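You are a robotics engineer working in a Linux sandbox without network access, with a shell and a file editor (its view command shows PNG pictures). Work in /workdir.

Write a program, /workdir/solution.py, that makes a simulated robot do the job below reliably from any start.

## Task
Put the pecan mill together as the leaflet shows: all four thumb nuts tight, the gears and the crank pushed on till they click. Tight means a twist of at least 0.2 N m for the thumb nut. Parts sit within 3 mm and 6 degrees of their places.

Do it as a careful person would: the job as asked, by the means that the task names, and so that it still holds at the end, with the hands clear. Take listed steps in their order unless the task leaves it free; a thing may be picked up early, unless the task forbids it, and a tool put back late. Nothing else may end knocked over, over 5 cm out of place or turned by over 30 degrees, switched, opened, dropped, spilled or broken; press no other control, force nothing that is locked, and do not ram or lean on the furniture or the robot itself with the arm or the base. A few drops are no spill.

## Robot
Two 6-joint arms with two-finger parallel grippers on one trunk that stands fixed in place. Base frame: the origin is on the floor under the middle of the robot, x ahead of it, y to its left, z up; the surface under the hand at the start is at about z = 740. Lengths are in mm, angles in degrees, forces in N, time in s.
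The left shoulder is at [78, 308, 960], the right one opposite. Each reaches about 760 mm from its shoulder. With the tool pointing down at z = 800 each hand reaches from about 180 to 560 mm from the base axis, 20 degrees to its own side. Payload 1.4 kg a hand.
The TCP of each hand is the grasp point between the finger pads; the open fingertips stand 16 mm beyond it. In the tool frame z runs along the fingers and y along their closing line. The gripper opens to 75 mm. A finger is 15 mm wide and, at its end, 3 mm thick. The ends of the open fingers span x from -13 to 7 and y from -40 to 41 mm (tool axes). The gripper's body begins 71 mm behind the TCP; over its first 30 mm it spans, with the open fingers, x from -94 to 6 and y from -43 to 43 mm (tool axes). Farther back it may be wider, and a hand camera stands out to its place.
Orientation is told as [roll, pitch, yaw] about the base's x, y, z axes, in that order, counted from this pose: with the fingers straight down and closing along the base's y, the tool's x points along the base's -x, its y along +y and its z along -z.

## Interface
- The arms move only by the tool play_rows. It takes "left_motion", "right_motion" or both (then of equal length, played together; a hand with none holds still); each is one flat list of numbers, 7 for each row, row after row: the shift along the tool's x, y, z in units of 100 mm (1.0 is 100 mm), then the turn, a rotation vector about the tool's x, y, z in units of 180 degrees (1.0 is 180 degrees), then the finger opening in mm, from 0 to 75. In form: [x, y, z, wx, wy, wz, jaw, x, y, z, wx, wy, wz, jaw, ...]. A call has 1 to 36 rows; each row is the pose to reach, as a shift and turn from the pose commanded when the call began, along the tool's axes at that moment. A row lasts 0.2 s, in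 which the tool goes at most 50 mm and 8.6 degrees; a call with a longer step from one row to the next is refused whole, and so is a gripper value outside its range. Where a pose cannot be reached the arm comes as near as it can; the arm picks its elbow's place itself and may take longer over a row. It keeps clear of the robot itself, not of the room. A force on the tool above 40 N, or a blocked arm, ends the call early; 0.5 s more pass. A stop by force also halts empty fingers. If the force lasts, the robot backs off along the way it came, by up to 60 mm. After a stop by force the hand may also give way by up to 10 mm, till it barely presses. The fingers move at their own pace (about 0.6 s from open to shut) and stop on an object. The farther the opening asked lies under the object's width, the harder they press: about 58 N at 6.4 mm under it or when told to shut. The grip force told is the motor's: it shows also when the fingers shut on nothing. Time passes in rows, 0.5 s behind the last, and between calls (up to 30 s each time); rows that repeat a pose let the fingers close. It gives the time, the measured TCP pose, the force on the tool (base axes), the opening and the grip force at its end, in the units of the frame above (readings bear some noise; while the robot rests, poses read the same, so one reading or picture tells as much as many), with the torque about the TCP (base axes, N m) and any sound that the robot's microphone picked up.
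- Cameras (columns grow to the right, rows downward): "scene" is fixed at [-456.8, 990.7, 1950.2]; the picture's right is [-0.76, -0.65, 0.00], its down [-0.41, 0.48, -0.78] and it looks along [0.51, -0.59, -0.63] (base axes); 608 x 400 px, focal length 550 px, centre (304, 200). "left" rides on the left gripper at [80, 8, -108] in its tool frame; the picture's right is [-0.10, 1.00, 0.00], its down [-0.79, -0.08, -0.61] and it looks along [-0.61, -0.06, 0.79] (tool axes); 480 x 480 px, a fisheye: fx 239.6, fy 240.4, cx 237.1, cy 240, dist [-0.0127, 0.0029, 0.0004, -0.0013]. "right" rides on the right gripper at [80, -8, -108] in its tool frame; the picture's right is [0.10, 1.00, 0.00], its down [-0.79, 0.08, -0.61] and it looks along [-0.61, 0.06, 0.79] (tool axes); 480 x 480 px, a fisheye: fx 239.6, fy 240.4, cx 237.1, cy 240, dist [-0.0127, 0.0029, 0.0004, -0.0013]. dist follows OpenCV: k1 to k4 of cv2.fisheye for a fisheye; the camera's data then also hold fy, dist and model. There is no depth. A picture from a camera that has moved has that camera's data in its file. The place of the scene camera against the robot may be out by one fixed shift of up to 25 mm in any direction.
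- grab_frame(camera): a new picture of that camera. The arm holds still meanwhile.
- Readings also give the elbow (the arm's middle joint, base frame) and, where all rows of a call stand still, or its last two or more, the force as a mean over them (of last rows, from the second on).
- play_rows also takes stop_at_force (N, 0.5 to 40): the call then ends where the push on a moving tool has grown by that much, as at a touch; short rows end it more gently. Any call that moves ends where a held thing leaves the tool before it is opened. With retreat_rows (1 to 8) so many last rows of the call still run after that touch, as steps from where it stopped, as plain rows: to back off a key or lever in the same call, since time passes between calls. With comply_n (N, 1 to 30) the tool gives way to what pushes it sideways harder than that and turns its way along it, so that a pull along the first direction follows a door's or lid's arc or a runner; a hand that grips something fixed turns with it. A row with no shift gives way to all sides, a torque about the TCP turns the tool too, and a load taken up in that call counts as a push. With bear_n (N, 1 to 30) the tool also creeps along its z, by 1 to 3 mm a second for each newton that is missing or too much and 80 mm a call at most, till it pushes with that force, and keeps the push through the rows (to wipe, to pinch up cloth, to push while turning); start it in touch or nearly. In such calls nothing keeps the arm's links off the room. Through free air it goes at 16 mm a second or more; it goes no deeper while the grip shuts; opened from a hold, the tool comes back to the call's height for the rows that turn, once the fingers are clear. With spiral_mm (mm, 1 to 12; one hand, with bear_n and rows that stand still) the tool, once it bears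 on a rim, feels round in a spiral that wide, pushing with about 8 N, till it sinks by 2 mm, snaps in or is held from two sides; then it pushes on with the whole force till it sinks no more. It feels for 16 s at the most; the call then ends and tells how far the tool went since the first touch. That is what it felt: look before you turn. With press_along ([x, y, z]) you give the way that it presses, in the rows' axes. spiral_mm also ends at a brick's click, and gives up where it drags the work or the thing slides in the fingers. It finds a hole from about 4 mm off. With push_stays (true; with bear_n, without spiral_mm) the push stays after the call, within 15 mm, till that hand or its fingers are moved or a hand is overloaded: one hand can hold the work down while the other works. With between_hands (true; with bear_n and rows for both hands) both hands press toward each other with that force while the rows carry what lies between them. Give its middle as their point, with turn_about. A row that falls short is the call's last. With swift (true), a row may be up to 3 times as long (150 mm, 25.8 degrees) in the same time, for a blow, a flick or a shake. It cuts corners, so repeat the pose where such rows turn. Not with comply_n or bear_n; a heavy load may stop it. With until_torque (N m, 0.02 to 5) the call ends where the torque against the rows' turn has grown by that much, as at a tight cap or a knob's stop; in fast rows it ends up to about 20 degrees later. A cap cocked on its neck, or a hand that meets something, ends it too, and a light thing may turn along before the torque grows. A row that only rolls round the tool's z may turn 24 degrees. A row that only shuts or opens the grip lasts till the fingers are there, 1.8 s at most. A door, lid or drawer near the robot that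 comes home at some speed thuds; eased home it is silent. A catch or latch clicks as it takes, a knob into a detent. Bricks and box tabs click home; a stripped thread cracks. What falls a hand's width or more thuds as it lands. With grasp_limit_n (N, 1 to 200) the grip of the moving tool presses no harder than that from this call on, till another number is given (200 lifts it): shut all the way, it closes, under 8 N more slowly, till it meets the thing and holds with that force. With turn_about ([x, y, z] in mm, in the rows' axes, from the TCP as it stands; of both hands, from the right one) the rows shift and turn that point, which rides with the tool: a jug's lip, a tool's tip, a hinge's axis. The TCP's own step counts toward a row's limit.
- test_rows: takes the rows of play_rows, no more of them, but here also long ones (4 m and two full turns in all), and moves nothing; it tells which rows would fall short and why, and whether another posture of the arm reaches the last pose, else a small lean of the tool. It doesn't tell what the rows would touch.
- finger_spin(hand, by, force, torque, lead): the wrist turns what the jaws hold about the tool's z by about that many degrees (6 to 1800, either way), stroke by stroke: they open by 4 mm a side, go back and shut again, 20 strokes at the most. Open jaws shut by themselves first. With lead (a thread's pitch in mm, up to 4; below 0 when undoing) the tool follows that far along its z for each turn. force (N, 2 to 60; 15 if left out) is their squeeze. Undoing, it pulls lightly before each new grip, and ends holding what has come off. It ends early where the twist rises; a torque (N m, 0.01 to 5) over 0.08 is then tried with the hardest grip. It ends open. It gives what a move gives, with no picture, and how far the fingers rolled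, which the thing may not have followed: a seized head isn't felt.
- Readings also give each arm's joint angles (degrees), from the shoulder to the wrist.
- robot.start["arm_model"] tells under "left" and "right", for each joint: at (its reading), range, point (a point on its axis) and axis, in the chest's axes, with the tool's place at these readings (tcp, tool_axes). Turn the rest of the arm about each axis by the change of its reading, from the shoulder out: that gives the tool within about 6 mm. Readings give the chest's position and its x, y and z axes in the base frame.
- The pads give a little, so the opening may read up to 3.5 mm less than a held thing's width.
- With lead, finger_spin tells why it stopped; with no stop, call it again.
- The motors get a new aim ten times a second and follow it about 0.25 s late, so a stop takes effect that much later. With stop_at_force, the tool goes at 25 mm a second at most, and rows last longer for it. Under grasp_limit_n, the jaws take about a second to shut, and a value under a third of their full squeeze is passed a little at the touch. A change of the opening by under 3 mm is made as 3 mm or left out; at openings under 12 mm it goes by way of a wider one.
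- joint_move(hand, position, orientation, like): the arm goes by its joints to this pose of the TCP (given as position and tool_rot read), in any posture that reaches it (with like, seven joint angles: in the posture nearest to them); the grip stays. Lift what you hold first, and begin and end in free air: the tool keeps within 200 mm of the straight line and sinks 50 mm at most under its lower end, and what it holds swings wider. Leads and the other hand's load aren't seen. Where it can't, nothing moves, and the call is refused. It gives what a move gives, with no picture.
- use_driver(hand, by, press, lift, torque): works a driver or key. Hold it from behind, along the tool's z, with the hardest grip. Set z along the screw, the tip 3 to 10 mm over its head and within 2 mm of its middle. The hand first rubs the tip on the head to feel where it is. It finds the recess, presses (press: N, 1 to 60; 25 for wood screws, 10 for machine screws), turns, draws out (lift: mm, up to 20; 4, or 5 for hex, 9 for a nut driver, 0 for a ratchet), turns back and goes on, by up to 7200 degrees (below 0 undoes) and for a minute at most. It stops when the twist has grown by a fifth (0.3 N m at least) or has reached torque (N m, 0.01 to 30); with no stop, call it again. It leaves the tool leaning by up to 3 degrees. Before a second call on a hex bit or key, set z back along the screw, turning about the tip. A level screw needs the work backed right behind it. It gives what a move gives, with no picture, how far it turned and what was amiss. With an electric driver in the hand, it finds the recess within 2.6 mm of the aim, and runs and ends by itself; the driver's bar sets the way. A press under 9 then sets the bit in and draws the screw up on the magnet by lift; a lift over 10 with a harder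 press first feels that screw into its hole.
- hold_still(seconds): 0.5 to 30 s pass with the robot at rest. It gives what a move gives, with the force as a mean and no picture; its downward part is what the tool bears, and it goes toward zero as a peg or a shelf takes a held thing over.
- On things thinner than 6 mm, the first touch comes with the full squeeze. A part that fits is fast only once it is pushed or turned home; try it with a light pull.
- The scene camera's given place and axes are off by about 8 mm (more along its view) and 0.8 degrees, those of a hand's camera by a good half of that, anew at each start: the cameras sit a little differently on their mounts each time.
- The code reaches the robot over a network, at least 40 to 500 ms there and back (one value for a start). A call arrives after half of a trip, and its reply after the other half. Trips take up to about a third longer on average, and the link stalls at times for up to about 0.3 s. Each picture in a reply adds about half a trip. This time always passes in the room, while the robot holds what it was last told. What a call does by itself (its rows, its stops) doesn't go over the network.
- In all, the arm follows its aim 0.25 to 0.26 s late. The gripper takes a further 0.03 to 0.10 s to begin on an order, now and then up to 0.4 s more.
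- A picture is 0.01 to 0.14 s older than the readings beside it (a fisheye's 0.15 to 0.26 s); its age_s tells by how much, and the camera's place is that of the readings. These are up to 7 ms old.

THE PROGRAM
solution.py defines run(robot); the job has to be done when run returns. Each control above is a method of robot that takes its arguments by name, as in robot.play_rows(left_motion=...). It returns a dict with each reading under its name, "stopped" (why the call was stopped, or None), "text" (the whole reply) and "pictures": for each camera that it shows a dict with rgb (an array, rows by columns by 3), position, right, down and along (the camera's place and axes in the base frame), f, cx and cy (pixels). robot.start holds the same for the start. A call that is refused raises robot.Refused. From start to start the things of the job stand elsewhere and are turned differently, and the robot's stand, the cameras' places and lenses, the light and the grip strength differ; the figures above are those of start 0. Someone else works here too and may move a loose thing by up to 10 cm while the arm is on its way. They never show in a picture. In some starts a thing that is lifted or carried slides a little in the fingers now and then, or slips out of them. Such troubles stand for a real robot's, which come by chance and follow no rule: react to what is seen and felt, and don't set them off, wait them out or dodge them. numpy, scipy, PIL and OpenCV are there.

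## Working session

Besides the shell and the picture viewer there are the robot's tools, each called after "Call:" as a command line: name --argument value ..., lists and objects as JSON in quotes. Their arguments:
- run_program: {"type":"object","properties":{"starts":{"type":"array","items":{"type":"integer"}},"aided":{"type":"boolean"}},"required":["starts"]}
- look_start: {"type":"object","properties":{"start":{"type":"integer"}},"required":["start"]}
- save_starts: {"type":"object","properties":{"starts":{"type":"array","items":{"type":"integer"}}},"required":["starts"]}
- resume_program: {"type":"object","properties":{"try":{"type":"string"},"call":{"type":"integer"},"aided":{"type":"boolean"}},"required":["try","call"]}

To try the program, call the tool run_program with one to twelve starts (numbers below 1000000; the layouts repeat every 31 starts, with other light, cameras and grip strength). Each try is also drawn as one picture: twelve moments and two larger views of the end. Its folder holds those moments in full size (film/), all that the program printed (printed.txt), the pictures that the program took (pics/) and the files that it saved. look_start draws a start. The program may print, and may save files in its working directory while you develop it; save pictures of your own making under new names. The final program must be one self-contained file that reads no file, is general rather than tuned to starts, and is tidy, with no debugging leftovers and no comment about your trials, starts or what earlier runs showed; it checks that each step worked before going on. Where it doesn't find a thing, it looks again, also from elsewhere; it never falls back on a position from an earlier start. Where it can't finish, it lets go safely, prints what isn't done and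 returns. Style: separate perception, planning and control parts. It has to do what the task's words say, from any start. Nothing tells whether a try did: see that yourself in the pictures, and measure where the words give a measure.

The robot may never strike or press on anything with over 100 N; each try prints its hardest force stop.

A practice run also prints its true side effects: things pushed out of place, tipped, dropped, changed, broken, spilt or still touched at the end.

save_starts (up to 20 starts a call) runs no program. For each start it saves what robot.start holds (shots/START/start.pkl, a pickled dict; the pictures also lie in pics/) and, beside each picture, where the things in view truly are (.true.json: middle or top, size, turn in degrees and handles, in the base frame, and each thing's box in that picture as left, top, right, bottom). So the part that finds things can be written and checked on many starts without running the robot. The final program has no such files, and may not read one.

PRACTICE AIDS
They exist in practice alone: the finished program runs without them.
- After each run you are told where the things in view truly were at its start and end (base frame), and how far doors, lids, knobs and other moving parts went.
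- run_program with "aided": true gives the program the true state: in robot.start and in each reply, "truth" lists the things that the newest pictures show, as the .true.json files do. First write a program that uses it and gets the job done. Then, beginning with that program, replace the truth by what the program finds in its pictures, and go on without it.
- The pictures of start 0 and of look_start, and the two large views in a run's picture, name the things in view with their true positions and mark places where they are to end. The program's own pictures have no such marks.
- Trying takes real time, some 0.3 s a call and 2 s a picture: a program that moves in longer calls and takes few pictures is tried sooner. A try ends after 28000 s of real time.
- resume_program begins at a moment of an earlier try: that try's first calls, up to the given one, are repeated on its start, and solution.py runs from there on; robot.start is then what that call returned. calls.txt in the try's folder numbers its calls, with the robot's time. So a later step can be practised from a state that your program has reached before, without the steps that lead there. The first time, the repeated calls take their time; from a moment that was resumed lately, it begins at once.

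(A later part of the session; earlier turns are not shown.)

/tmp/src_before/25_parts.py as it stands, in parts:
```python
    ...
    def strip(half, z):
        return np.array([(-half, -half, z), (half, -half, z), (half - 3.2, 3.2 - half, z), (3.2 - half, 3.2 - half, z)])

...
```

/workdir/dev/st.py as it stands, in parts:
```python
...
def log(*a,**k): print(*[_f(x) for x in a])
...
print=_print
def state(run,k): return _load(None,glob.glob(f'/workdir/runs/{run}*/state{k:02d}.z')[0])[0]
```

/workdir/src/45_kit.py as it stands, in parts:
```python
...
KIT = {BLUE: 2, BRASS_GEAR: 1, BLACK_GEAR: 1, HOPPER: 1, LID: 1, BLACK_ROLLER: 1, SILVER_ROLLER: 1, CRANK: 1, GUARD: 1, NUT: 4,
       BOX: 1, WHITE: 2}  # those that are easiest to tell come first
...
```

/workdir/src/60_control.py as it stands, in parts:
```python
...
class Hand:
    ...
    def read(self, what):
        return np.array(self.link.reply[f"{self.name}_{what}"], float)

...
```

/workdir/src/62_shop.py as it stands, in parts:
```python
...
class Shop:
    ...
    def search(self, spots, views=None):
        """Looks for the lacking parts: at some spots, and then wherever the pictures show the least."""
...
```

```bash
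cd /workdir; cat src/60_control.py src/62_shop.py; cat dev/w.py
```

```text
# ---------------------------------------------------------------- control: one arm

STIFFNESS = np.array([80.0, 80.0, 80.0, 10.0, 10.0, 10.0])  # N m a radian
FRICTION = np.array([0.22, 0.7, 0.42, 0.45, 0.45, 0.45])  # degrees by which each joint trails its aim


class Trouble(Exception):
    """A step has not worked out."""


class Stopped(Trouble):
    """The robot has ended a move early."""


class NoWay(Trouble):
    """A hand cannot get to a pose."""


class MillAstray(Trouble):
    """The mill does not show where it should."""


class PartAstray(Trouble):
    def __init__(self, part):
        super().__init__(f"the {part.kind.name} is not where it was")
        self.part = part


class Link:
    """The robot, with its newest readings and the sounds that it has heard."""

    def __init__(self, robot):
        self.robot, self.reply, self.heard = robot, robot.start, ""

    def play(self, **arguments):
        self.reply = self.robot.play_rows(**arguments)
        self.heard += "".join(line for line in self.reply["text"].splitlines() if "heard" in line)
        count_call(self.reply)  #D
        return self.reply["stopped"] or ("out of reach" in self.reply["text"] and "out of reach")

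    def settle(self, hand):
        """Makes the pose that a hand is told to keep the one that it has."""
        with suppress(self.robot.Refused):
            self.reply = self.robot.joint_move(hand=hand, position=list(self.reply[f"{hand}_position"]),
                                               orientation=list(self.reply[f"{hand}_tool_rot"]))

    def picture(self, camera):
        count_call(None)  #D
        return self.robot.grab_frame(camera=camera)["pictures"][camera]


class Hand:
    """One arm and its gripper. Poses are true ones; `aim` is what the soft joints were last told."""

    def __init__(self, link, name):
        self.link, self.name, self.side, self.jaw, self.hold = link, name, SIDES[name], OPEN, None
        self.aim, self.goal, self.trim = self.joints, self.joints, np.zeros(6)
        self.arm = Arm(self.side, inv(self.read_pose) @ camera_pose(link.reply["pictures"][name]))

    def read(self, what):
        return np.array(self.link.reply[f"{self.name}_{what}"], float)

    @property
    def read_pose(self):
        rotation = Rotation.from_euler("xyz", self.read("tool_rot"), degrees=True).as_matrix()
        return pose(self.read("position"), rotation * (-1, 1, -1))

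    @property
    def joints(self):
        told = np.delete(self.read("joint angles"), 2)
        return told + np.clip(np.nan_to_num(solve(self.side, self.read_pose) - told), -0.05, 0.05)

    @property
    def tool(self):
        return self.arm.tool(self.joints)

    @property
    def width(self):
        return float(self.read("grip_width"))

    def twist(self, axis):
        """The torque that the hand bears about the z axis of a pose."""
        lever = (self.tool - axis)[:3, 3] / 1000
        return (self.read("wrist_torque") + np.cross(lever, self.read("force"))) @ axis[:3, 2]

    def rows(self, aims, jaws):
        here = inv(chain(self.side, self.aim)[1])
        steps = pose_step(here @ chain(self.side, np.array(aims))[1])
        return np.c_[steps / (100, 100, 100, 180, 180, 180), jaws].ravel().tolist()

    def fine_steps(self, aims, last, millimetres=48.0, degrees=8.4):
        """For each aim the steps through joint space, each short enough for a row, that lead to it."""
        steps = []
        for aim in aims:
            for count in range(1, 200):
                way = last + np.linspace(0, 1, count + 1)[:, None] * (aim - last)
                tools = chain(self.side, way)[1]
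                far, wide = gap(tools[:-1], tools[1:])
                if far.max() < millimetres and wide.max() < degrees:
                    break
            steps.append(way[1:])
            last = aim
        return steps

    def play(self, aims, jaw=None):
        """Runs through joint aims, with one opening for all or for each."""
        steps = self.fine_steps(np.clip(aims, LIMITS[:, 0], LIMITS[:, 1]), self.aim)
        jaws = np.broadcast_to(np.clip(self.jaw if jaw is None else jaw, 0, OPEN), len(steps))
        aims, jaws = np.vstack(steps), np.repeat(jaws, [len(s) for s in steps])
        for k in range(0, len(aims), 36):
            rows = slice(k, k + 36)
            stop = self.link.play(**{f"{self.name}_motion": self.rows(aims[rows], jaws[rows])})
            self.aim, self.jaw = aims[rows][-1], float(jaws[rows][-1])
            if stop:
                log("  STOP", self.name, "at", self.joints, "rows", aims[rows][0], aims[rows][-1], [l for l in self.link.reply["text"].splitlines() if "reach" in l or "stop" in l][:2])  #D
                if not self.link.reply["stopped"]:
                    self.link.settle(self.name)
                self.aim = self.goal = self.joints
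                raise Stopped(f"the {self.name} arm stopped: {stop}")

    def straining(self, joints, force, torque=(0, 0, 0)):
        """The aim at which the arm bears its load at a joint position, and exerts a force and a torque."""
        if np.isnan(joints).any():
            raise Trouble(f"the {self.name} arm is too short")
        weight, centre = self.hold.load if self.hold else (0.0, np.zeros(3))
        lever = chain(self.side, joints)[1][:3, :3] @ centre / 1000
        wrench = np.r_[force + weight * Z, torque + np.cross(lever, weight * Z)]
        return joints + self.trim + np.degrees(jacobian(self.side, joints).T @ wrench / STIFFNESS)

    def follow(self, way, force=(0, 0, 0), jaw=None):
        """Runs through joint positions, aiming beyond each by the joints' friction."""
        aims, at, lead = [], self.joints, np.zeros(6)
        for joints in way:
            moving = abs(joints - at) > 0.08
            at, lead = np.where(moving, joints, at), np.where(moving, np.sign(joints - at) * FRICTION, lead)
            aims.append(self.straining(joints, force) + lead)
        self.goal = np.array(way[-1])
        self.play(aims, jaw)

    def travel(self, waypoints, jaw=None, pace=35.0):
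        """Goes through joint waypoints, so many mm a row, slowing down at each."""
        self.trim, way = np.zeros(6), [self.goal]
        for steps in self.fine_steps(waypoints, self.goal, pace, pace / 5.4):
            way += list(steps[:-1])
            way += [way[-1] + (steps[-1] - way[-1]) * share for share in (0.55, 0.8, 0.93, 1.0)]
        self.follow(way[1:], jaw=jaw)

    def glide(self, *tools, pace=4.0, **options):
        """Moves the tool straight through poses, so many mm a row."""
        way = []
        for start, end in zip([self.arm.tool(self.goal), *tools], tools):
            far, wide = gap(start, end)
            way += [blend(start, end, s) for s in np.linspace(0, 1, int(max(far, 2 * wide) / pace) + 2)[1:]]
        self.follow(self.arm.joints(np.array(way + way[-1:])), **options)

    def arrive(self, tool, way_in, within=0.8):
        """Comes to a pose along a short way, again and again, trimming the aim by what it misses."""
        across = np.eye(3) - 0.75 * np.outer(unit(way_in), unit(way_in))
        for _ in range(4):
            self.glide(shift(*-way_in) @ tool, tool, pace=3)
            if np.linalg.norm(across @ (self.tool - tool)[:3, 3]) < within:
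                break
            self.trim = np.clip(self.trim + 0.8 * (self.goal - self.joints), -1, 1)

    def lean(self, tool, force, torque=(0, 0, 0)):
        """Builds up a push at a pose."""
        goal = self.arm.joints(tool)
        last, aim, self.goal = self.aim, self.straining(goal, force, torque), goal
        self.play([last + (aim - last) * min(1, k / 4) for k in range(1, 7)])

    def relax(self):
        """Stops pushing, where the hand is."""
        self.trim = np.zeros(6)
        self.lean(self.tool, np.zeros(3))

    def grip(self, jaw):
        self.play([self.aim] * 2, jaw)

    def withdraw(self, distance=50.0):
        """Draws back along the fingers, as far as the arm allows."""
        tools = backed(self.arm.tool(self.goal)[None], np.linspace(0, distance, 11))[0]
        free = (leeway(self.arm.joints(tools)) > 0) & (clearance(carried(tools, hand_balls(OPEN)), [(ROBOT, np.eye(4))], floor=0) > -3)
        with suppress(Stopped):
            self.glide(tools[max(np.cumprod(free).sum() - 1, 0)], pace=6)

    def look(self):
        return View(self.link.picture(self.name), self.arm, self.width)


class Hold:
    """A part in a hand: the grip as it was meant, as it was taken, and as the newest picture shows it."""

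    def __init__(self, arm, part, grip, miss):
        self.arm, self.part, self.kind, self.meant = arm, part, part.kind, grip
        self.taken = grip.tool @ step_pose(miss * (1, 0, 1, 0, 1, 0))  # shutting fingers centre a part and square it
        self.grip, self.cost, self.match = grip._replace(tool=self.taken), 0.0, 0.75

    @property
    def load(self):
        return self.kind.weight, apply(inv(self.grip.tool), self.kind.shape.centre)
# ---------------------------------------------------------------- control: getting about and looking round

UNKNOWN = [(ROBOT, np.eye(4)), (Shape([box((-500, 1500), (-900, 900), (700, OVERHEAD - 30))]), np.eye(4))]
SLIM = 4.0  # the opening at which the fingers hide the least


class Shop:
    """Both hands, and what they know of the bench."""

    def __init__(self, robot):
        self.link = Link(robot)
        self.hands = [Hand(self.link, name) for name in SIDES]
        self.arms = [hand.arm for hand in self.hands]
        self.calibration, self.bench, self.chance = Calibration(self.arms), None, np.random.default_rng(0)

    def hand(self, arm):
        return self.hands[self.arms.index(arm)]

    def other(self, hand):
        return self.hands[hand is self.hands[0]]

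    def lacking(self):
        return self.bench.lacking(*[hand.hold for hand in self.hands if hand.hold])

    @staticmethod
    def balls(hand, jaw=0.0):
        """Balls round a hand and what it holds, in tool axes."""
        held = [carried(inv(hand.hold.grip.tool), hand.hold.kind.balls)] if hand.hold else []
        return np.vstack([hand_balls(round(max(jaw, hand.width))), *held])

    def body(self, hand):
        """A hand with its arm as an obstacle to the other."""
        return Balls(np.vstack([carried(hand.tool, self.balls(hand)), arm_balls(hand.side, hand.joints)])), np.eye(4)

    def go(self, hand, goal, jaw=None):
        """Takes a hand round all that is known to a pose or to joint angles."""
        goal = hand.arm.joints(goal) if goal.ndim == 2 else goal
        obstacles = (self.bench.obstacles() if self.bench else UNKNOWN) + [self.body(self.other(hand))]
        for clutter in (self.bench.clutter if self.bench else [], []) if leeway(goal) > -1 else ():
            way, room = route(hand.arm, hand.goal, goal, self.balls(hand, jaw or 0), obstacles + clutter, self.chance)
            if way:
                return hand.travel(way, jaw, min(35, 10 + room))
        raise NoWay(f"the {hand.name} hand finds no way")

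    def park(self, hand):
        if abs(hand.goal - PARK).max() > 5:
            self.go(hand, PARK)

    def call(self, arm):
        """The hand of an arm, with the other one out of its way."""
        hand = self.hand(arm)
        self.park(self.other(hand))
        return hand

    def gaze(self, hand, spot, count):
        """Up to so many pictures of a spot, from unlike sides."""
        choices = lookouts(hand.arm, spot, (250, 300, 360), TABLE + 120 if self.bench else OVERHEAD)
        if self.bench and len(choices):
            tools = hand.arm.tool(choices)
            clear = np.isfinite(strain(hand.arm, tools[:, None], OPEN, self.bench.obstacles() + self.bench.clutter, 4.0))
            clear &= clearance(carried(tools, hand_balls(OPEN)), self.bench.obstacles() + self.bench.clutter) > 25
            for shape, place in self.bench.things():
                target = apply(inv(place), [spot])
                if shape.depth(target)[0] > 5 and shape.radius > 50 and gap(place, self.bench.mill)[0] > (spot[2] > TABLE + 80) * 300 - 1:
                    clear[clear] = [not shape.hides(target, eye, 4.0)[0] for eye in (inv(place) @ tools[clear] @ hand.arm.mount)[:, :3, 3]]
            choices = choices[clear]
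        views = []
        for joints in spread_out(choices, SURVEY, min(count, len(choices))):
            with suppress(Stopped, NoWay):
                self.go(self.call(hand.arm), joints, SLIM)
                views.append(hand.look())
        return views

    def gaze_near(self, spot, count):
        """Pictures of a spot by the free hand that is nearer to it, and by the other if these are too few."""
        views = []
        for hand in sorted(self.hands, key=lambda hand: -hand.side * spot[1]):
            if not hand.hold and len(views) < count:
                views += self.gaze(hand, spot, count - len(views))
        return views

    def overview(self):
        views = []
        for hand in self.hands:
            if not hand.hold:
                for joints in SURVEY:
                    self.go(self.call(hand.arm), joints, SLIM)
                    views.append(hand.look())
        return views

    def fit_mounts(self, start):
        """Finds how the cameras sit on the hands."""
        views = []
        for hand in self.hands:
            own = [View(start["pictures"][hand.name], hand.arm, hand.width)]
            hand.travel([PARK], OPEN)
            own.append(hand.look())
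            hand.arm.mount = inv(max((fit_mount(view) for view in own), key=lambda fit: fit.score).place)
            views += own
        return views

    def locate_mill(self, views):
        """Finds the frame from closer pictures of where some pictures show red. These are added to them."""
        for count in (4, 7):
            spot = spot_mill(views)[0]
            close = [view for hand in self.hands if not hand.hold for view in self.gaze(hand, spot + 90 * Z, count)]
            views += close
            mill = find_mill(close, spot, self.calibration) if close else None
            if mill:
                return mill
        raise Trouble("the mill's frame is not to be found")

    def survey(self):
        """Finds the frame, the parts and the free room on the bench."""
        views = self.fit_mounts(self.link.robot.start) + self.overview()
        mill = self.locate_mill(views)
        finds, doubtful = take_stock(views, KIT, Bench(mill.place), self.calibration)
        places = settle(finds, self.calibration)
        self.bench = Bench(mill.place)
        for find, place in zip(finds, places):
            self.bench.add(find.kind, place)
        log("stock", self.bench.mill[:2, 3], round(yaw_of(self.bench.mill)), "lacking", [k.name for k in self.lacking()], [a.errors for a in self.arms])  #D
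        self.chart(views)
        if self.lacking():
            self.search(doubtful, views)
            self.chart(views)

    def chart(self, views):
        self.bench.chart(bare_share(views, self.bench.things() + [(CHEST, np.eye(4))]) > 0.5)

    def search(self, spots, views=None):
        """Looks for the lacking parts: at some spots, and then wherever the pictures show the least."""
        views, around = ([], spots[0] if spots else None) if views is None else (views, None)
        for attempt in range(4):
            if attempt == 2 and around is not None or not (spots or views):
                views, around = views + self.overview(), None
            if attempt or around is None:
                spots = spots[:2] + list(least_seen(views, self.bench, 2, around))
            for spot in spots:
                views += self.gaze_near(np.r_[spot[:2], TABLE + 10], 3)
            finds, spots = take_stock(views, self.lacking(), self.bench, self.calibration, around)
            for find in finds:
                self.bench.add(find.kind, find.place)
            log("search", attempt, len(views), [(f.kind.name, f.place[:3, 3].round(), round(f.score, 2)) for f in finds], "doubtful", np.round(spots))  #D
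            if not self.lacking():
                return

    def look_at_mill(self, hand, view, sideways=3.0, yaw=1.0):
        """The mill's place as a hand sees it from where it is, which is what counts for that hand's next moves."""
        held = [(hand.hold.kind.shape, hand.tool @ inv(hand.hold.grip.tool))] if hand.hold else []
        mill, match = sight_mill(view, self.bench, self.calibration, held, sideways, yaw)
        log("  mill", hand.name, round(match, 2), pose_step(inv(self.bench.mill) @ mill))  #D
        if match < 0.4:
            raise MillAstray("the mill is not where it was")
        far, wide = gap(upright(mill), self.bench.mill)
        if far > 6 or wide > 2.5:
            self.bench.mill = upright(mill)
        return mill
# dev wrapper
import pickle,time,traceback,glob,io,sys
np.set_printoptions(precision=1,suppress=True,linewidth=250)
class DEV: calls=0; t=0; pics=0; shop=None; truth={}; resume=None; skip=(); aided=False; last=None
class DevStop(BaseException): pass
def count_call(reply):
    DEV.calls+=1
    if reply: DEV.t=reply['time']; DEV.t0=getattr(DEV,'t0',DEV.t)
    if reply and DEV.t-DEV.t0>getattr(DEV,'limit',2700): raise DevStop('time')
def _f(x):
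    if isinstance(x,(list,tuple)): return '['+' '.join(_f(y) for y in x)+']'
    if isinstance(x,np.ndarray): return '['+' '.join(f'{v:.1f}' for v in x.ravel())+']'
    return str(x)
def log(*a,trace=False):
    s=f'{DEV.t:5.0f} '+' '.join(_f(x) for x in a)
    if trace: s+=' @'+'>'.join(f.name for f in traceback.extract_tb(sys.exc_info()[2])[1:])
    open('log.txt','a').write(s+'\n')
    if a[0]=='TROUBLE':
        DEV.troubles=getattr(DEV,'troubles',0)+1
        if DEV.troubles>getattr(DEV,'patience',9): raise DevStop('troubles')
def note(v,tag,*items):
    im=cv2.resize(np.clip(v.rgb[:,:,::-1]*1.15,0,255).astype(np.uint8),None,fx=2,fy=2,interpolation=cv2.INTER_CUBIC)
    for k,it in enumerate(items):
        p,t=visible_edges(v,it[0],it[1],it[2] if len(it)>2 else ())
        for u,w in (v.project(apply(it[1],p))+.5)*2-.5: cv2.circle(im,(int(u*8),int(w*8)),5,[(0,255,0),(255,255,0),(255,0,255)][k%3],-1,cv2.LINE_AA,3)
    cv2.putText(im,f'{DEV.t:.0f} {tag}',(5,25),0,.8,(255,255,255),2); cv2.imwrite(f'n{DEV.t:04.0f}_{DEV.pics:03d}.jpg',im,[1,80]); DEV.pics+=1
def _truth(shop,names):
    if not DEV.aided: return []
    DEV.calls+=1; t=shop.link.robot.grab_frame(camera='scene')['truth']; t=t['things'] if isinstance(t,dict) else t
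    return [x for x in t if any(n in x['name'] for n in names)]
def true_mill_now(shop): return [(t['centre'],t['yaw'],t['tilt']) for t in _truth(shop,['mill frame'])]
def true_seat(shop,seat,stop):
    T=_truth(shop,['mill frame',seat.kind.name]); f=[t for t in T if 'frame' in t['name']]
    if not f: return ''
    W=flat_pose(*f[0]['centre'][:2],f[0]['yaw'],740)@shift(0,4,0); want=apply(stop,seat.kind.shape.centre)
    c=[(apply(inv(W),t['centre']),round(wrap(t['yaw']-f[0]['yaw'])),t['tilt'],t['foot_top_z']) for t in T if t is not f[0]]
    return ['TRUE',min(c,key=lambda c:np.linalg.norm(c[0]-want))] if c else ''
def true_nut(shop,seat): return true_seat(shop,seat,seat.place)
def _named():
    G=globals(); N={n:v for n,v in G.items() if isinstance(v,(Kind,Seat,Shape))}
    for k,s in enumerate(LEAFLET): N[f'L{k}']=s
    for n,v in list(N.items()):
        if isinstance(v,Kind): N[n+'.shape']=v.shape
    N.update({n:v for n,v in G.items() if isinstance(v,type)and v.__module__==Kind.__module__}); return N
def _save(shop,k):
    ids={id(v):n for n,v in _named().items()}; ids[id(shop.link.robot)]='robot'
    class P(pickle.Pickler):
        def persistent_id(s,o): return ids.get(id(o))
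    r=shop.link.reply; shop.link.reply={k:v for k,v in r.items() if k not in('pictures','truth')}
    import zlib; b=io.BytesIO(); P(b).dump((shop,DEV.calls)); open(f'state{k:02d}.z','wb').write(zlib.compress(b.getvalue(),1)); shop.link.reply=r
def _load(robot,fn):
    import zlib; N=_named(); N['robot']=robot
    class U(pickle.Unpickler):
        def persistent_load(s,n): return N[n]
    return U(io.BytesIO(zlib.decompress(open(fn,'rb').read()))).load()
def dev_begin(robot,shop,left):
    DEV.aided='truth' in robot.start; DEV.n=len(left)
    if DEV.resume:
        run_,k=DEV.resume; shop,DEV.calls=_load(robot,glob.glob(f'/workdir/runs/{run_}*/state{k:02d}.z')[0]); left=left[k:]
    return shop,left
def dev_step(shop,left):
    while left[0][1].__name__ in DEV.skip and len(left)>1: left.pop(0)
    k=DEV.n-len(left); log('STEP',k,left[0][0],'calls',DEV.calls,'cpu',round(time.process_time()))
    if k: _save(shop,k)
    if k==getattr(DEV,'until',99): dev_end(shop); raise Trouble('dev stop')
def dev_end(shop):
    import resource; log('END cpu',round(time.process_time()),'MB',resource.getrusage(0).ru_maxrss//1024)
_print=print
def print(*a):
    if not str(a[0]).startswith('Trying'): _print(str(a[0])[:(160 if not str(a[0]).startswith(' ') else 700)])
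_Shop=Shop; _run=run
def run(robot):
    global Shop
    if DEV.resume:
        i=Shop.__init__; Shop.__init__=lambda s,r:None
    try: _run(robot)
    except DevStop as e: log('DEVSTOP',e); print('DEVSTOP',e); dev_end(None)
    except Exception: log('CRASH',traceback.format_exc()); print(traceback.format_exc()[-600:])
```

```bash
cd /workdir; cat dev/x.py | tail -n +70 | head -70; for s in 95 96 97 103 105; do echo == $s; grep -n -E "take white|see white|shut|held|TRIAL" runs/037_start$s/log.txt | awk '/take white/{f=1} f' | head -12 | cut -c1-260; done
```

```text
    if not str(a[0]).startswith('Trying'): _print(str(a[0])[:(160 if not str(a[0]).startswith(' ') else 700)])
_Shop=Shop; _run=run
def run(robot):
    global Shop
    if DEV.resume:
        i=Shop.__init__; Shop.__init__=lambda s,r:None
    try: _run(robot)
    except DevStop as e: log('DEVSTOP',e); print('DEVSTOP',e); dev_end(None)
    except Exception: log('CRASH',traceback.format_exc()); print(traceback.format_exc()[-600:])

def spiral(hand, place, out, force, radius, twist, phase, rows, turns):
    across = unit(np.cross(out, (0.3, 0.5, 0.8)))
    shares = np.linspace(0, 1, rows+1)[1:]
    radii = np.sqrt(shares) * np.minimum(1, rows/2 * (1 - shares))
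    places = [pose(place[:3, 3] + radius * r * turn(out, angle) @ across, turn(out, twist * r * np.sin(np.radians(1.7 * angle))) @ place[:3, :3])
              for r, angle in zip(radii, 360*turns * shares + phase)]
    hand.follow(hand.arm.joints(np.array(places) @ hand.hold.grip.tool), -force * out)
VAR={'A':lambda m:(1.5+.7*m,4+1.5*m,1.5,110*m,34,3),'B':lambda m:(6,8,1.5,110*m,34,3),'C':lambda m:(6,8,1.5,110*m,68,5),'D':lambda m:(3.5,7,1.5,110*m,68,5)}
def trials(shop,seats,n):
    rng=np.random.default_rng(int(shop.bench.mill[0,3]*7))
    hand,stop=fetch(shop,seats[0]); hold=hand.hold
    for k in range(n):
        seat=seats[(k//4)%len(seats)]; stop=best_stop(hold,seat,shop.bench)
        if stop is None: seat=seats[0]; stop=best_stop(hold,seat,shop.bench)
        mill=shop.bench.mill; mouth=seat.lead*seat.out; v='ABCD'[(k+k//4)%4]
        off=rng.uniform(-1,1,3)*(3,3,1.5)*(k%4>0); st=pose(stop[:3,3]+np.r_[off[:2],0],turn(Z,off[2])@stop[:3,:3])
        out_by=lambda step: mill@shift(*step)@st@hold.grip.tool
        shop.go(shop.call(hand.arm),out_by(seat.hover)); mill=take_aim(shop,hand)
        hand.arrive(out_by(0.7 * mouth + 0.3 * seat.hover), 0.7 * mill[:3, :3] @ (mouth - seat.hover))
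        mill=take_aim(shop,hand); hand.glide(out_by(0.2 * mouth + 0.8 * seat.hover), out_by(mouth), pace=3)
        est=inv(mill)@hand.tool@inv(hold.grip.tool); tr=true_seat(shop,seat,shift(*mouth)@stop)
        goal,grip=mill@st,hold.grip.tool; short=lambda:(hand.tool@inv(grip)-goal)[2,3]
        end=50 if seat.kind is WHITE else 4.5; misses=0; L=[]
        for _ in range(12):
            aim=max(short()-8,-3); hand.glide(shift(z=aim)@goal@grip,pace=2.5); left=short(); L.append(round(left,1))
            if left<end: break
            if left>aim+4:
                if misses==3: break
                spiral(hand,shift(z=left)@goal,Z,*VAR[v](misses)); misses+=1; L.append('s%.1f'%short())
        ok=short()<end
        log('TRIAL',seat.kind.name[:5],v,int(ok),misses,'tilt',round(np.degrees(np.arccos(-hand.tool[2,2]))),'off',off,'est',np.r_[(est-stop)[:3,3]-mouth,wrap(yaw_of(est)-yaw_of(stop),180)],
            'true',np.r_[tr[1][0]-apply(shift(*mouth)@stop,seat.kind.shape.centre),wrap(tr[1][1],180),tr[1][2]] if tr else '-','ray',(inv(mill)@hand.tool@hand.arm.mount-est)[:3,3],L,'w',hand.width)
        hand.glide(out_by(mouth),out_by(seat.hover),pace=5)
    if seat.kind is WHITE: put_in(shop,seats[0])
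def steps():
    yield "finding the parts", Shop.survey
    yield "standing the frame within reach", stand_mill
    yield "box", put_in, BOX_START
    yield "push", slide_box_home
    yield "white", trials, WHITE_SEATS, 16
    yield "nut", trials, NUT_SEATS, 16
== 95
113:  455 take white bearing [199.0 467.0 740.0] 1 cost 3.5 jaw 31.2 z [-0.4 -0.4 -0.8]
114:  467   see white bearing 1.45 [0.1 2.3 2.4 0.2 0.0 0.6]
115:  469   see white bearing 1.42 [0.3 0.1 -1.1 -0.1 0.7 -0.3]
116:  472   shut [-0.2 -1.5 -8.3 -0.0 -0.4 0.5] w 9.5
117:  474   held 0.77  [1.8 0.0 -0.1 -1.2 -0.0 -1.4] w 9.5
119:  484   held 0.89  [1.4 0.3 -1.0 -1.3 -0.2 -1.7] w 9.2
121:  494 take white bearing [352.0 228.0 740.0] 1 cost 2.3 jaw 24 z [0.1 -0.3 -0.9]
122:  501   see white bearing 1.18 [0.9 4.4 5.1 1.1 -0.7 -0.6]
123:  503   see white bearing 1.41 [2.2 -0.3 1.2 0.8 -1.0 0.2]
124:  506   shut [-1.3 1.5 0.2 -0.1 -0.1 0.1] w 9.2
125:  508   held 0.85  [3.2 -0.4 -7.0 -1.4 2.1 -0.3] w 9.2
126:  515   held 0.86  [-0.1 -0.6 -1.5 -1.4 -0.0 -0.5] w 9.2
== 96
9:  367 take white bearing [311.0 123.0 740.0] 1 cost 5.0 jaw 38.4 z [-0.0 -0.4 -0.9]
10:  394   see white bearing 1.47 [0.7 -4.0 -1.6 -0.7 -0.3 -0.2]
11:  396   see white bearing 1.28 [0.9 -1.2 -0.2 -0.1 -0.6 0.4]
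12:  400   shut [1.9 1.0 -1.6 -0.1 0.4 -0.2] w 9.5
13:  402   held 0.69  [0.3 -0.2 2.1 -0.8 -2.1 -1.0] w 9.5
15:  416   held 0.87  [-0.3 -0.7 2.6 -1.4 -4.3 -0.6] w 9.5
20:  444   shut [1.6 0.6 -1.0 0.2 0.2 -0.3] w 35.3
21:  446   held 0.63  [-0.8 0.1 -0.3 -0.2 -0.6 -0.2] w 35.3
23:  451   held 0.67  [-0.3 0.1 -1.1 -0.0 -0.1 -0.1] w 35.3
28:  471   shut [-3.4 -1.0 -1.7 -0.1 -0.4 0.1] w 35.3
29:  473   held 0.49  [-1.7 0.2 1.1 -0.5 -1.6 -0.6] w 35.3
31:  477   held 0.55  [-2.5 0.1 1.0 -0.4 0.6 -0.6] w 35.3
== 97
5:  149 take white bearing [361.0 7.0 740.0] -1 cost 1.1 jaw 24 z [0.2 0.2 -0.9]
6:  191   see white bearing 1.46 [3.0 1.2 0.8 0.3 -0.5 -0.1]
7:  194   see white bearing 1.21 [1.8 0.8 0.0 0.4 -0.6 0.2]
8:  197   shut [1.1 1.1 -0.0 0.0 0.4 -0.4] w 9.2
9:  199   held 0.79  [-0.2 0.3 1.7 0.2 -0.8 -1.0] w 9.2
11:  205   held 0.86  [-0.5 0.3 2.0 -0.3 -0.6 -1.0] w 9.2
16:  230   shut [-0.5 0.9 1.2 0.0 0.1 0.2] w 9.0
17:  232   held 0.81  [0.5 0.4 -0.4 -0.4 -0.1 -0.3] w 9.0
19:  238   held 0.81  [0.8 0.4 -1.2 0.1 0.4 0.0] w 9.0
44:  306 take white bearing [468.0 170.0 737.0] 1 cost 1.3 jaw 24 z [0.2 -0.1 -1.0]
45:  320   see white bearing 1.3 [0.1 1.4 1.7 0.6 -0.2 -0.0]
46:  322   see white bearing 1.2 [-1.3 -1.5 -1.2 -0.6 0.3 0.6]
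== 103
74:  452 take white bearing [260.0 452.0 738.0] 1 cost 2.2 jaw 24 z [0.0 0.3 -0.9]
75:  465   see white bearing 1.39 [0.1 -1.6 2.5 -0.3 -0.4 -0.1]
76:  467   see white bearing 1.18 [1.3 0.5 0.6 0.5 -0.4 0.5]
77:  471   shut [1.0 0.7 1.0 -0.1 -0.0 0.4] w 9.4
78:  473   held 0.69  [0.4 0.0 -0.9 -0.6 1.0 0.8] w 9.4
79:  479   held 0.78  [-1.1 -0.3 1.6 -0.8 0.0 0.1] w 9.4
81:  481   held 0.84  [-1.9 -0.3 -1.2 -0.6 0.8 -0.2] w 9.4
83:  490 TRIAL white A 1 0 tilt 20 off [-0.0 0.0 0.0] est [-1.5 -0.0 -0.5 0.0] true [-0.9 -0.6 -1.8 0.0 0.0] ray [-109.0 7.1 77.4] [59.4 50.9 42.8] w 9.4
84:  494   held 0.84  [-1.9 -0.3 -1.2 -0.6 0.5 -0.2] w 9.4
86:  500   held 0.82  [-2.1 -0.3 -1.0 -0.6 0.7 -0.2] w 9.4
88:  516 TRIAL white B 1 1 tilt 19 off [0.6 -2.7 1.3] est [-0.8 -2.7 0.0 1.3] true [0.6 -3.4 -0.8 1.0 1.0] ray [-109.7 6.8 77.1] [62.4 61.7 s51.4 42.6] w 9.4
89:  521   held 0.84  [-1.8 -0.3 -1.2 -0.7 0.2 -0.2] w 9.4
== 105
70:  373 take white bearing [439.0 571.0 738.0] 1 cost 3.7 jaw 24 z [-0.0 0.5 -0.9]
71:  385   see white bearing 1.42 [-1.9 1.7 3.9 -0.9 -0.4 -0.2]
72:  387   see white bearing 1.22 [4.6 0.2 -2.1 -0.1 -0.5 0.2]
73:  391   shut [0.0 0.0 -0.1 -0.1 0.1 0.3] w 9.5
74:  393   held 0.65  [2.4 1.2 -3.0 -2.7 1.0 0.8] w 9.5
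75:  403   held 0.72  [-0.9 -0.6 3.5 -1.3 -2.6 0.3] w 9.1
77:  409   held 0.77  [-1.1 -0.5 3.8 -1.1 -2.8 0.1] w 9.1
79:  442 TRIAL white A 0 3 tilt 34 off [0.0 -0.0 0.0] est [-0.4 -1.1 -1.0 0.1] true [5.0 -0.0 -5.8 1.0 7.0] ray [-120.7 6.0 60.8] [60.7 59.5 s60.2 59.9 s60.1 59.9 s60.2 60.7] w 9.1
80:  445   held 0.78  [-1.2 -0.5 3.8 -1.1 -2.8 0.0] w 9.1
82:  453   held 0.76  [-0.9 -0.6 3.4 -1.1 -2.7 0.1] w 9.1
84:  484 TRIAL white B 0 3 tilt 33 off [-2.0 2.2 0.4] est [-4.2 3.4 1.3 0.1] true [2.0 4.0 -2.8 1.0 7.0] ray [-122.4 3.7 67.9] [70.0 s68.2 69.2 s67.9 68.6 s68.2 69.0] w 9.1
85:  487   held 0.75  [-1.3 -0.6 3.9 -1.1 -2.9 0.2] w 9.1
```

```bash
cd /workdir; cat dev/pick.py; ls runs/037_start105 | head -30; ls runs/037_start105/pics | sed -n 1,5p; python3 dev/pick.py v/a.jpg 3 330,300,630,760 2 037_start105:409 037_start103:481 037_start96:416
```

```text
import sys,glob,re,cv2,numpy as np
# pick.py out cols crop(x0,y0,x1,y1|-) scale run:time[:k] ...
out,cols,crop,sc=sys.argv[1],int(sys.argv[2]),sys.argv[3],float(sys.argv[4]); ims=[]
for a in sys.argv[5:]:
    r,t,*k=a.split(':'); fs=sorted(glob.glob(f'/workdir/runs/{r}/n*.jpg')); d=[abs(int(re.search(r'n(\d+)_',f.split('/')[-1]).group(1))-int(t)) for f in fs]
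    c=[f for f,x in zip(fs,d) if x==min(d)]; im=cv2.imread(c[int(k[0]) if k else -1]); head=im[:34,:480].copy()
    if crop!='-': x0,y0,x1,y1=map(int,crop.split(',')); im=im[y0:y1,x0:x1].copy(); w=min(480,im.shape[1]); im[:34,:w]=head[:,:w]
    ims.append(cv2.resize(im,None,fx=sc,fy=sc,interpolation=cv2.INTER_AREA))
while len(ims)%cols: ims.append(ims[0]*0)
cv2.imwrite(out,np.vstack([np.hstack(ims[i:i+cols]) for i in range(0,len(ims),cols)]),[1,85])
calls.txt
film
film.png
log.txt
n0192_000.jpg
n0195_001.jpg
n0226_002.jpg
n0281_003.jpg
n0291_004.jpg
n0293_005.jpg
n0309_006.jpg
n0320_007.jpg
n0341_008.jpg
n0341_009.jpg
n0363_010.jpg
n0363_011.jpg
n0373_012.jpg
n0373_013.jpg
n0385_014.jpg
n0387_015.jpg
n0403_016.jpg
n0409_017.jpg
n0445_018.jpg
n0453_019.jpg
n0487_020.jpg
n0495_021.jpg
n0554_022.jpg
n0562_023.jpg
n0622_024.jpg
n0628_025.jpg
000_left.json
000_left.png
000_right.json
000_right.png
000_scene.json
```

View /workdir/v/a.jpg

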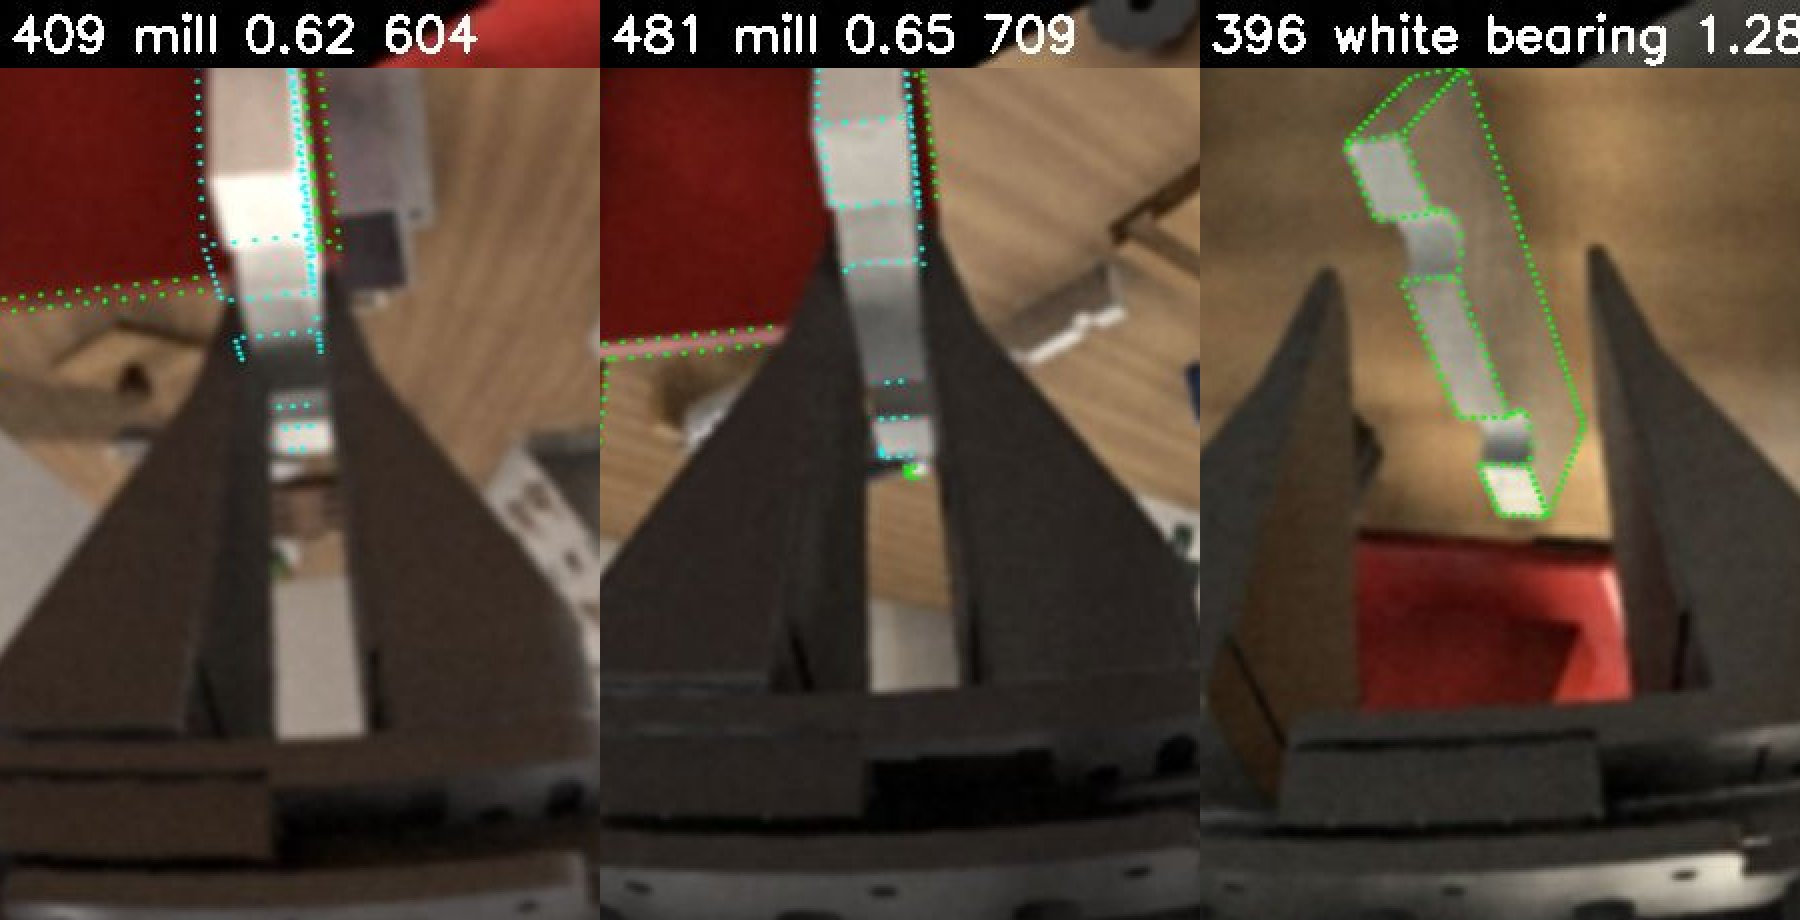

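```bash
cd /workdir; ls runs/037_start105/pics | sed -n 60,70p; f=$(ls runs/037_start105/pics/*left.json | sed -n 30p); echo $f; cat $f | head -c 700; echo; sed -n 150,156p runs/037_start105/calls.txt | cut -c1-200; cat dev/st.py; ls runs | tail -30 | tr '\n' ' '; grep -c held runs/034*/log.txt; nproc; grep -A12 CRASH runs/037_start96/log.txt | tail -8
```

```text
095_left.png
099_scene.json
099_scene.png
101_scene.json
101_scene.png
103_scene.json
103_scene.png
105_scene.json
105_scene.png
107_scene.json
107_scene.png
runs/037_start105/pics/204_left.json
{"position": [520.9, 256.1, 990.5], "right": [0.9962, -0.0824, 0.0307], "down": [-0.0621, -0.4121, 0.909], "along": [-0.0623, -0.9074, -0.4157], "f": 239.6, "cx": 237.1, "cy": 240.0, "fy": 240.4, "dist": [-0.0127, 0.0029, 0.0004, -0.0013], "model": "fisheye", "age_s": 0.171}
150 337.4 s play_rows
151 338.6 s play_rows
152 341.2 s play_rows
153 341.2 s grab_frame
154 341.6 s grab_frame
155 351.1 s play_rows
156 358.9 s play_rows
# load a dev state offline:  shop=state('033_start96',2)
import sys,glob,types,os
os.chdir('/workdir')
M=types.ModuleType('solution'); sys.modules['solution']=M
src='\n'.join(open(f).read() for f in sorted(glob.glob('/workdir/src/*.py')))+open('/workdir/dev/w.py').read()
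exec(compile(src,'sol','exec'),globals())
def log(*a,**k): print(*[_f(x) for x in a])
def note(*a): pass
print=_print
def state(run,k): return _load(None,glob.glob(f'/workdir/runs/{run}*/state{k:02d}.z')[0])[0]
032_start82 033_start95 033_start96 033_start97 033_start98 034_start100 034_start101 034_start102 034_start103 034_start104 034_start105 034_start106 034_start95 034_start96 034_start97 034_start98 034_start99 035_start95 035_start96 036_start105 037_start100 037_start101 037_start102 037_start103 037_start104 037_start105 037_start95 037_start96 037_start97 037_start99 runs/034_start100/log.txt:70
runs/034_start101/log.txt:9
runs/034_start102/log.txt:7
runs/034_start103/log.txt:16
runs/034_start104/log.txt:9
runs/034_start105/log.txt:7
runs/034_start106/log.txt:7
runs/034_start95/log.txt:3
runs/034_start96/log.txt:8
runs/034_start97/log.txt:8
runs/034_start98/log.txt:91
runs/034_start99/log.txt:4
2
    attempt(shop, *left[0][1:])
    ~~~~~~~^^^^^^^^^^^^^^^^^^^^
  File "solution.py", line 2757, in attempt
    return step(shop, *arguments)
  File "solution.py", line 2898, in trials
    off=rng.uniform(-1,1,3)*(3,3,1.5)*(k%4>0); st=pose(stop[:3,3]+np.r_[off[:2],0],turn(Z,off[2])@stop[:3,:3])
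                                                       ~~~~^^^^^^
TypeError: 'NoneType' object is not subscriptable
```

```bash
cd /workdir; cat > dev/heldset.py <<'E'
exec(open('/workdir/dev/st.py').read())
import re,json,pickle
from PIL import Image
KN={k.name:k for k in KIT}
out=[]
for run in sorted(glob.glob('runs/034_*'))+sorted(glob.glob('runs/037_*')):
    try: shop=state(run[5:],1)
    except Exception as e: continue
    calls=[l.split() for l in open(run+'/calls.txt') if 'grab_frame' in l]
    kind=None;n=0
    for l in open(run+'/log.txt'):
        w=l.split()
        if len(w)<3: continue
        if w[1]=='take': kind=re.search(r'take (.*?) \[',l).group(1); n=0
        if w[1]=='hand' : n=0
        if w[1]=='held' and kind:
            n+=1
            if n>3 or n==2: continue
            t=int(w[0]); c=[c for c in calls if abs(float(c[1])-t)<1.6]
            fs=[f for x in c for f in glob.glob(f'{run}/pics/{int(x[0]):03d}_*t.png')]
            if not fs: continue
            f=fs[-1]; out.append((run[5:],t,kind,float(w[-1]),f,shop.arms['right' in f],l.strip()))
print(len(out)); from collections import Counter; print(Counter(o[2] for o in out))
pickle.dump([(a,b,c,d,e,(f.side,f.mount,f.told_mount),g) for a,b,c,d,e,f,g in out],open('dev/heldset.pkl','wb'))
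E
python3 dev/heldset.py; grep -n "class Arm" -A22 src/40_arms.py; grep -n "def paint_match" -B2 -A14 src/43_finder.py
```

```text
28
Counter({'white bearing': 9, 'catch box': 5, 'blue bearing': 3, 'crank': 2, 'black roller': 2, 'hopper': 2, 'hopper lid': 1, 'black gear': 1, 'brass gear': 1, 'thumb nut': 1, 'silver roller': 1})
65:class Arm:
66-    """Where a hand truly is for given readings. Its errors: joint offsets, two sags and a step of the tool."""
67-
68-    EXPECTED = np.r_[0, -0.3, -1.6, 0, 0, 0, 0.25, 1.4, np.zeros(6)]
69-    DOUBT = np.r_[1.5, 1.5, 1.5, 2.5, 2.5, 2.5, 0.15, 0.5, 1.0, 0.7, 1.0, 0.2, 0.2, 0.3]
70-
71-    def __init__(self, side, mount):
72-        self.side, self.errors = side, self.EXPECTED.copy()
73-        self.told_mount = self.mount = mount
74-
75-    @staticmethod
76-    def _offsets(joints, errors):
77-        angles = np.radians(np.cumsum(joints[..., 1:4], axis=-1))
78-        fore = np.sin(angles[..., 1] - FOREARM_BEND) + 0.5 * np.sin(angles[..., 2]) * np.sin(np.radians(joints[..., 4]))
79-        offsets = np.zeros(joints.shape) + errors[:6]
80-        offsets[..., 1] += errors[6] * (1.5 * np.sin(angles[..., 0]) + fore)
81-        offsets[..., 2] += errors[7] * fore
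82-        return offsets
83-
84-    def tool(self, joints, errors=None):
85-        errors = self.errors if errors is None else errors
86-        return chain(self.side, joints + self._offsets(joints, errors))[1] @ step_pose(errors[8:])
87-
109-
110-
111:def paint_match(view, shape, place, screens):
112-    """By how much more a shape's paints show within its outline than round it."""
113-    whole = silhouette(view, shape, place)
114-    window = cv2.dilate(whole, np.ones((13, 13)))
115-    x, y, w, h = cv2.boundingRect(window)
116-    crop, sight = np.s_[y:y + h, x:x + w], view.open_sight.copy()
117-    for screen, at, _ in screens[1:]:
118-        sight &= (silhouette(view, screen, at) == 0) | (at[2, 3] > place[2, 3])
119-    around = (window > cv2.dilate(whole, np.ones((5, 5))))[crop] & sight[crop]
120-    if not around.any():
121-        return 0.0
122-    maps, matches = paint_maps(view, crop) / 255, []
123-    for paint in {p.paint for p in shape.pieces} - {None}:
124-        within = (silhouette(view, shape, place, [p for p in shape.pieces if p.paint == paint]) & sight)[crop] > 0
125-        if within.any():
```

```bash
cd /workdir; r=runs/034_start98; grep -c grab $r/calls.txt; ls $r/pics/*.png | wc -l; ls $r/pics/*t.png | tr '\n' ' ' | sed 's#runs/034_start98/pics/##g' | cut -c1-900; echo; grep grab $r/calls.txt | sed -n 40,50p | tr '\n' ';'; grep held $r/log.txt | head -5
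```

```text
264
267
000_left.png 000_right.png 002_left.png 005_right.png 007_left.png 010_left.png 013_left.png 015_left.png 018_left.png 020_left.png 024_right.png 027_right.png 030_right.png 032_right.png 035_right.png 037_right.png 041_left.png 045_left.png 047_left.png 050_left.png 055_right.png 057_right.png 060_right.png 064_right.png 068_left.png 1010_left.png 1014_left.png 1016_left.png 1020_left.png 1023_left.png 1025_left.png 1035_right.png 1052_left.png 1056_right.png 1058_right.png 1062_right.png 1064_right.png 1066_left.png 1069_right.png 1071_left.png 1074_right.png 1076_left.png 117_left.png 120_left.png 122_left.png 126_left.png 129_left.png 137_left.png 139_left.png 143_left.png 146_left.png 150_left.png 166_left.png 169_left.png 171_left.png 174_left.png 185_left.png 188_left.png 190_left.png 194_left.png 197_left.png 199_left.png 214_left.png 217_left.png 219_left.png 223_left.png 225_le

87 203.6 s grab_frame;89 205.7 s grab_frame;91 207.8 s grab_frame;93 209.8 s grab_frame;95 211.9 s grab_frame;99 217.9 s grab_frame;101 224.6 s grab_frame;103 227.0 s grab_frame;107 232.7 s grab_frame;109 238.9 s grab_frame;116 253.8 s grab_frame;  232   held 0.41  [4.1 -0.2 0.4 0.1 2.3 -0.5] w 3.4
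  239   held 0.63  [4.8 -0.8 -0.6 -2.0 -0.6 -0.7] w 3.4
  262   held 0.61  [0.4 -0.6 1.3 -1.0 0.1 -0.2] w 3.4
  268   held 0.66  [0.0 -0.8 2.5 -0.7 -0.6 -0.4] w 3.4
  276   held 0.67  [0.1 -0.8 2.6 -0.7 -0.6 -0.5] w 3.4
```

```bash
cd /workdir; python3 - <<'E'
s=open('dev/heldset.py').read()
s=s.replace("    kind=None;n=0\n","    pics=sorted([f for f in glob.glob(run+'/pics/*.png') if '/000_' not in f],key=lambda f:int(f.split('/')[-1].split('_')[0])); kind=None;n=0\n    if len(pics)!=len(calls): print(run,len(pics),len(calls))\n")
s=s.replace("c=[c for c in calls if abs(float(c[1])-t)<1.6]","c=[k for k,c in enumerate(calls) if abs(float(c[1])-t)<1.1]")
s=s.replace("fs=[f for x in c for f in glob.glob(f'{run}/pics/{int(x[0]):03d}_*t.png')]","fs=[pics[k] for k in c if k<len(pics) and 'scene' not in pics[k]]")
open('dev/heldset.py','w').write(s)
E
python3 dev/heldset.py
```

```text
173
Counter({'white bearing': 55, 'catch box': 51, 'thumb nut': 29, 'blue bearing': 11, 'crank': 7, 'brass gear': 4, 'hopper': 4, 'black roller': 4, 'black gear': 3, 'silver roller': 3, 'hopper lid': 2})
```

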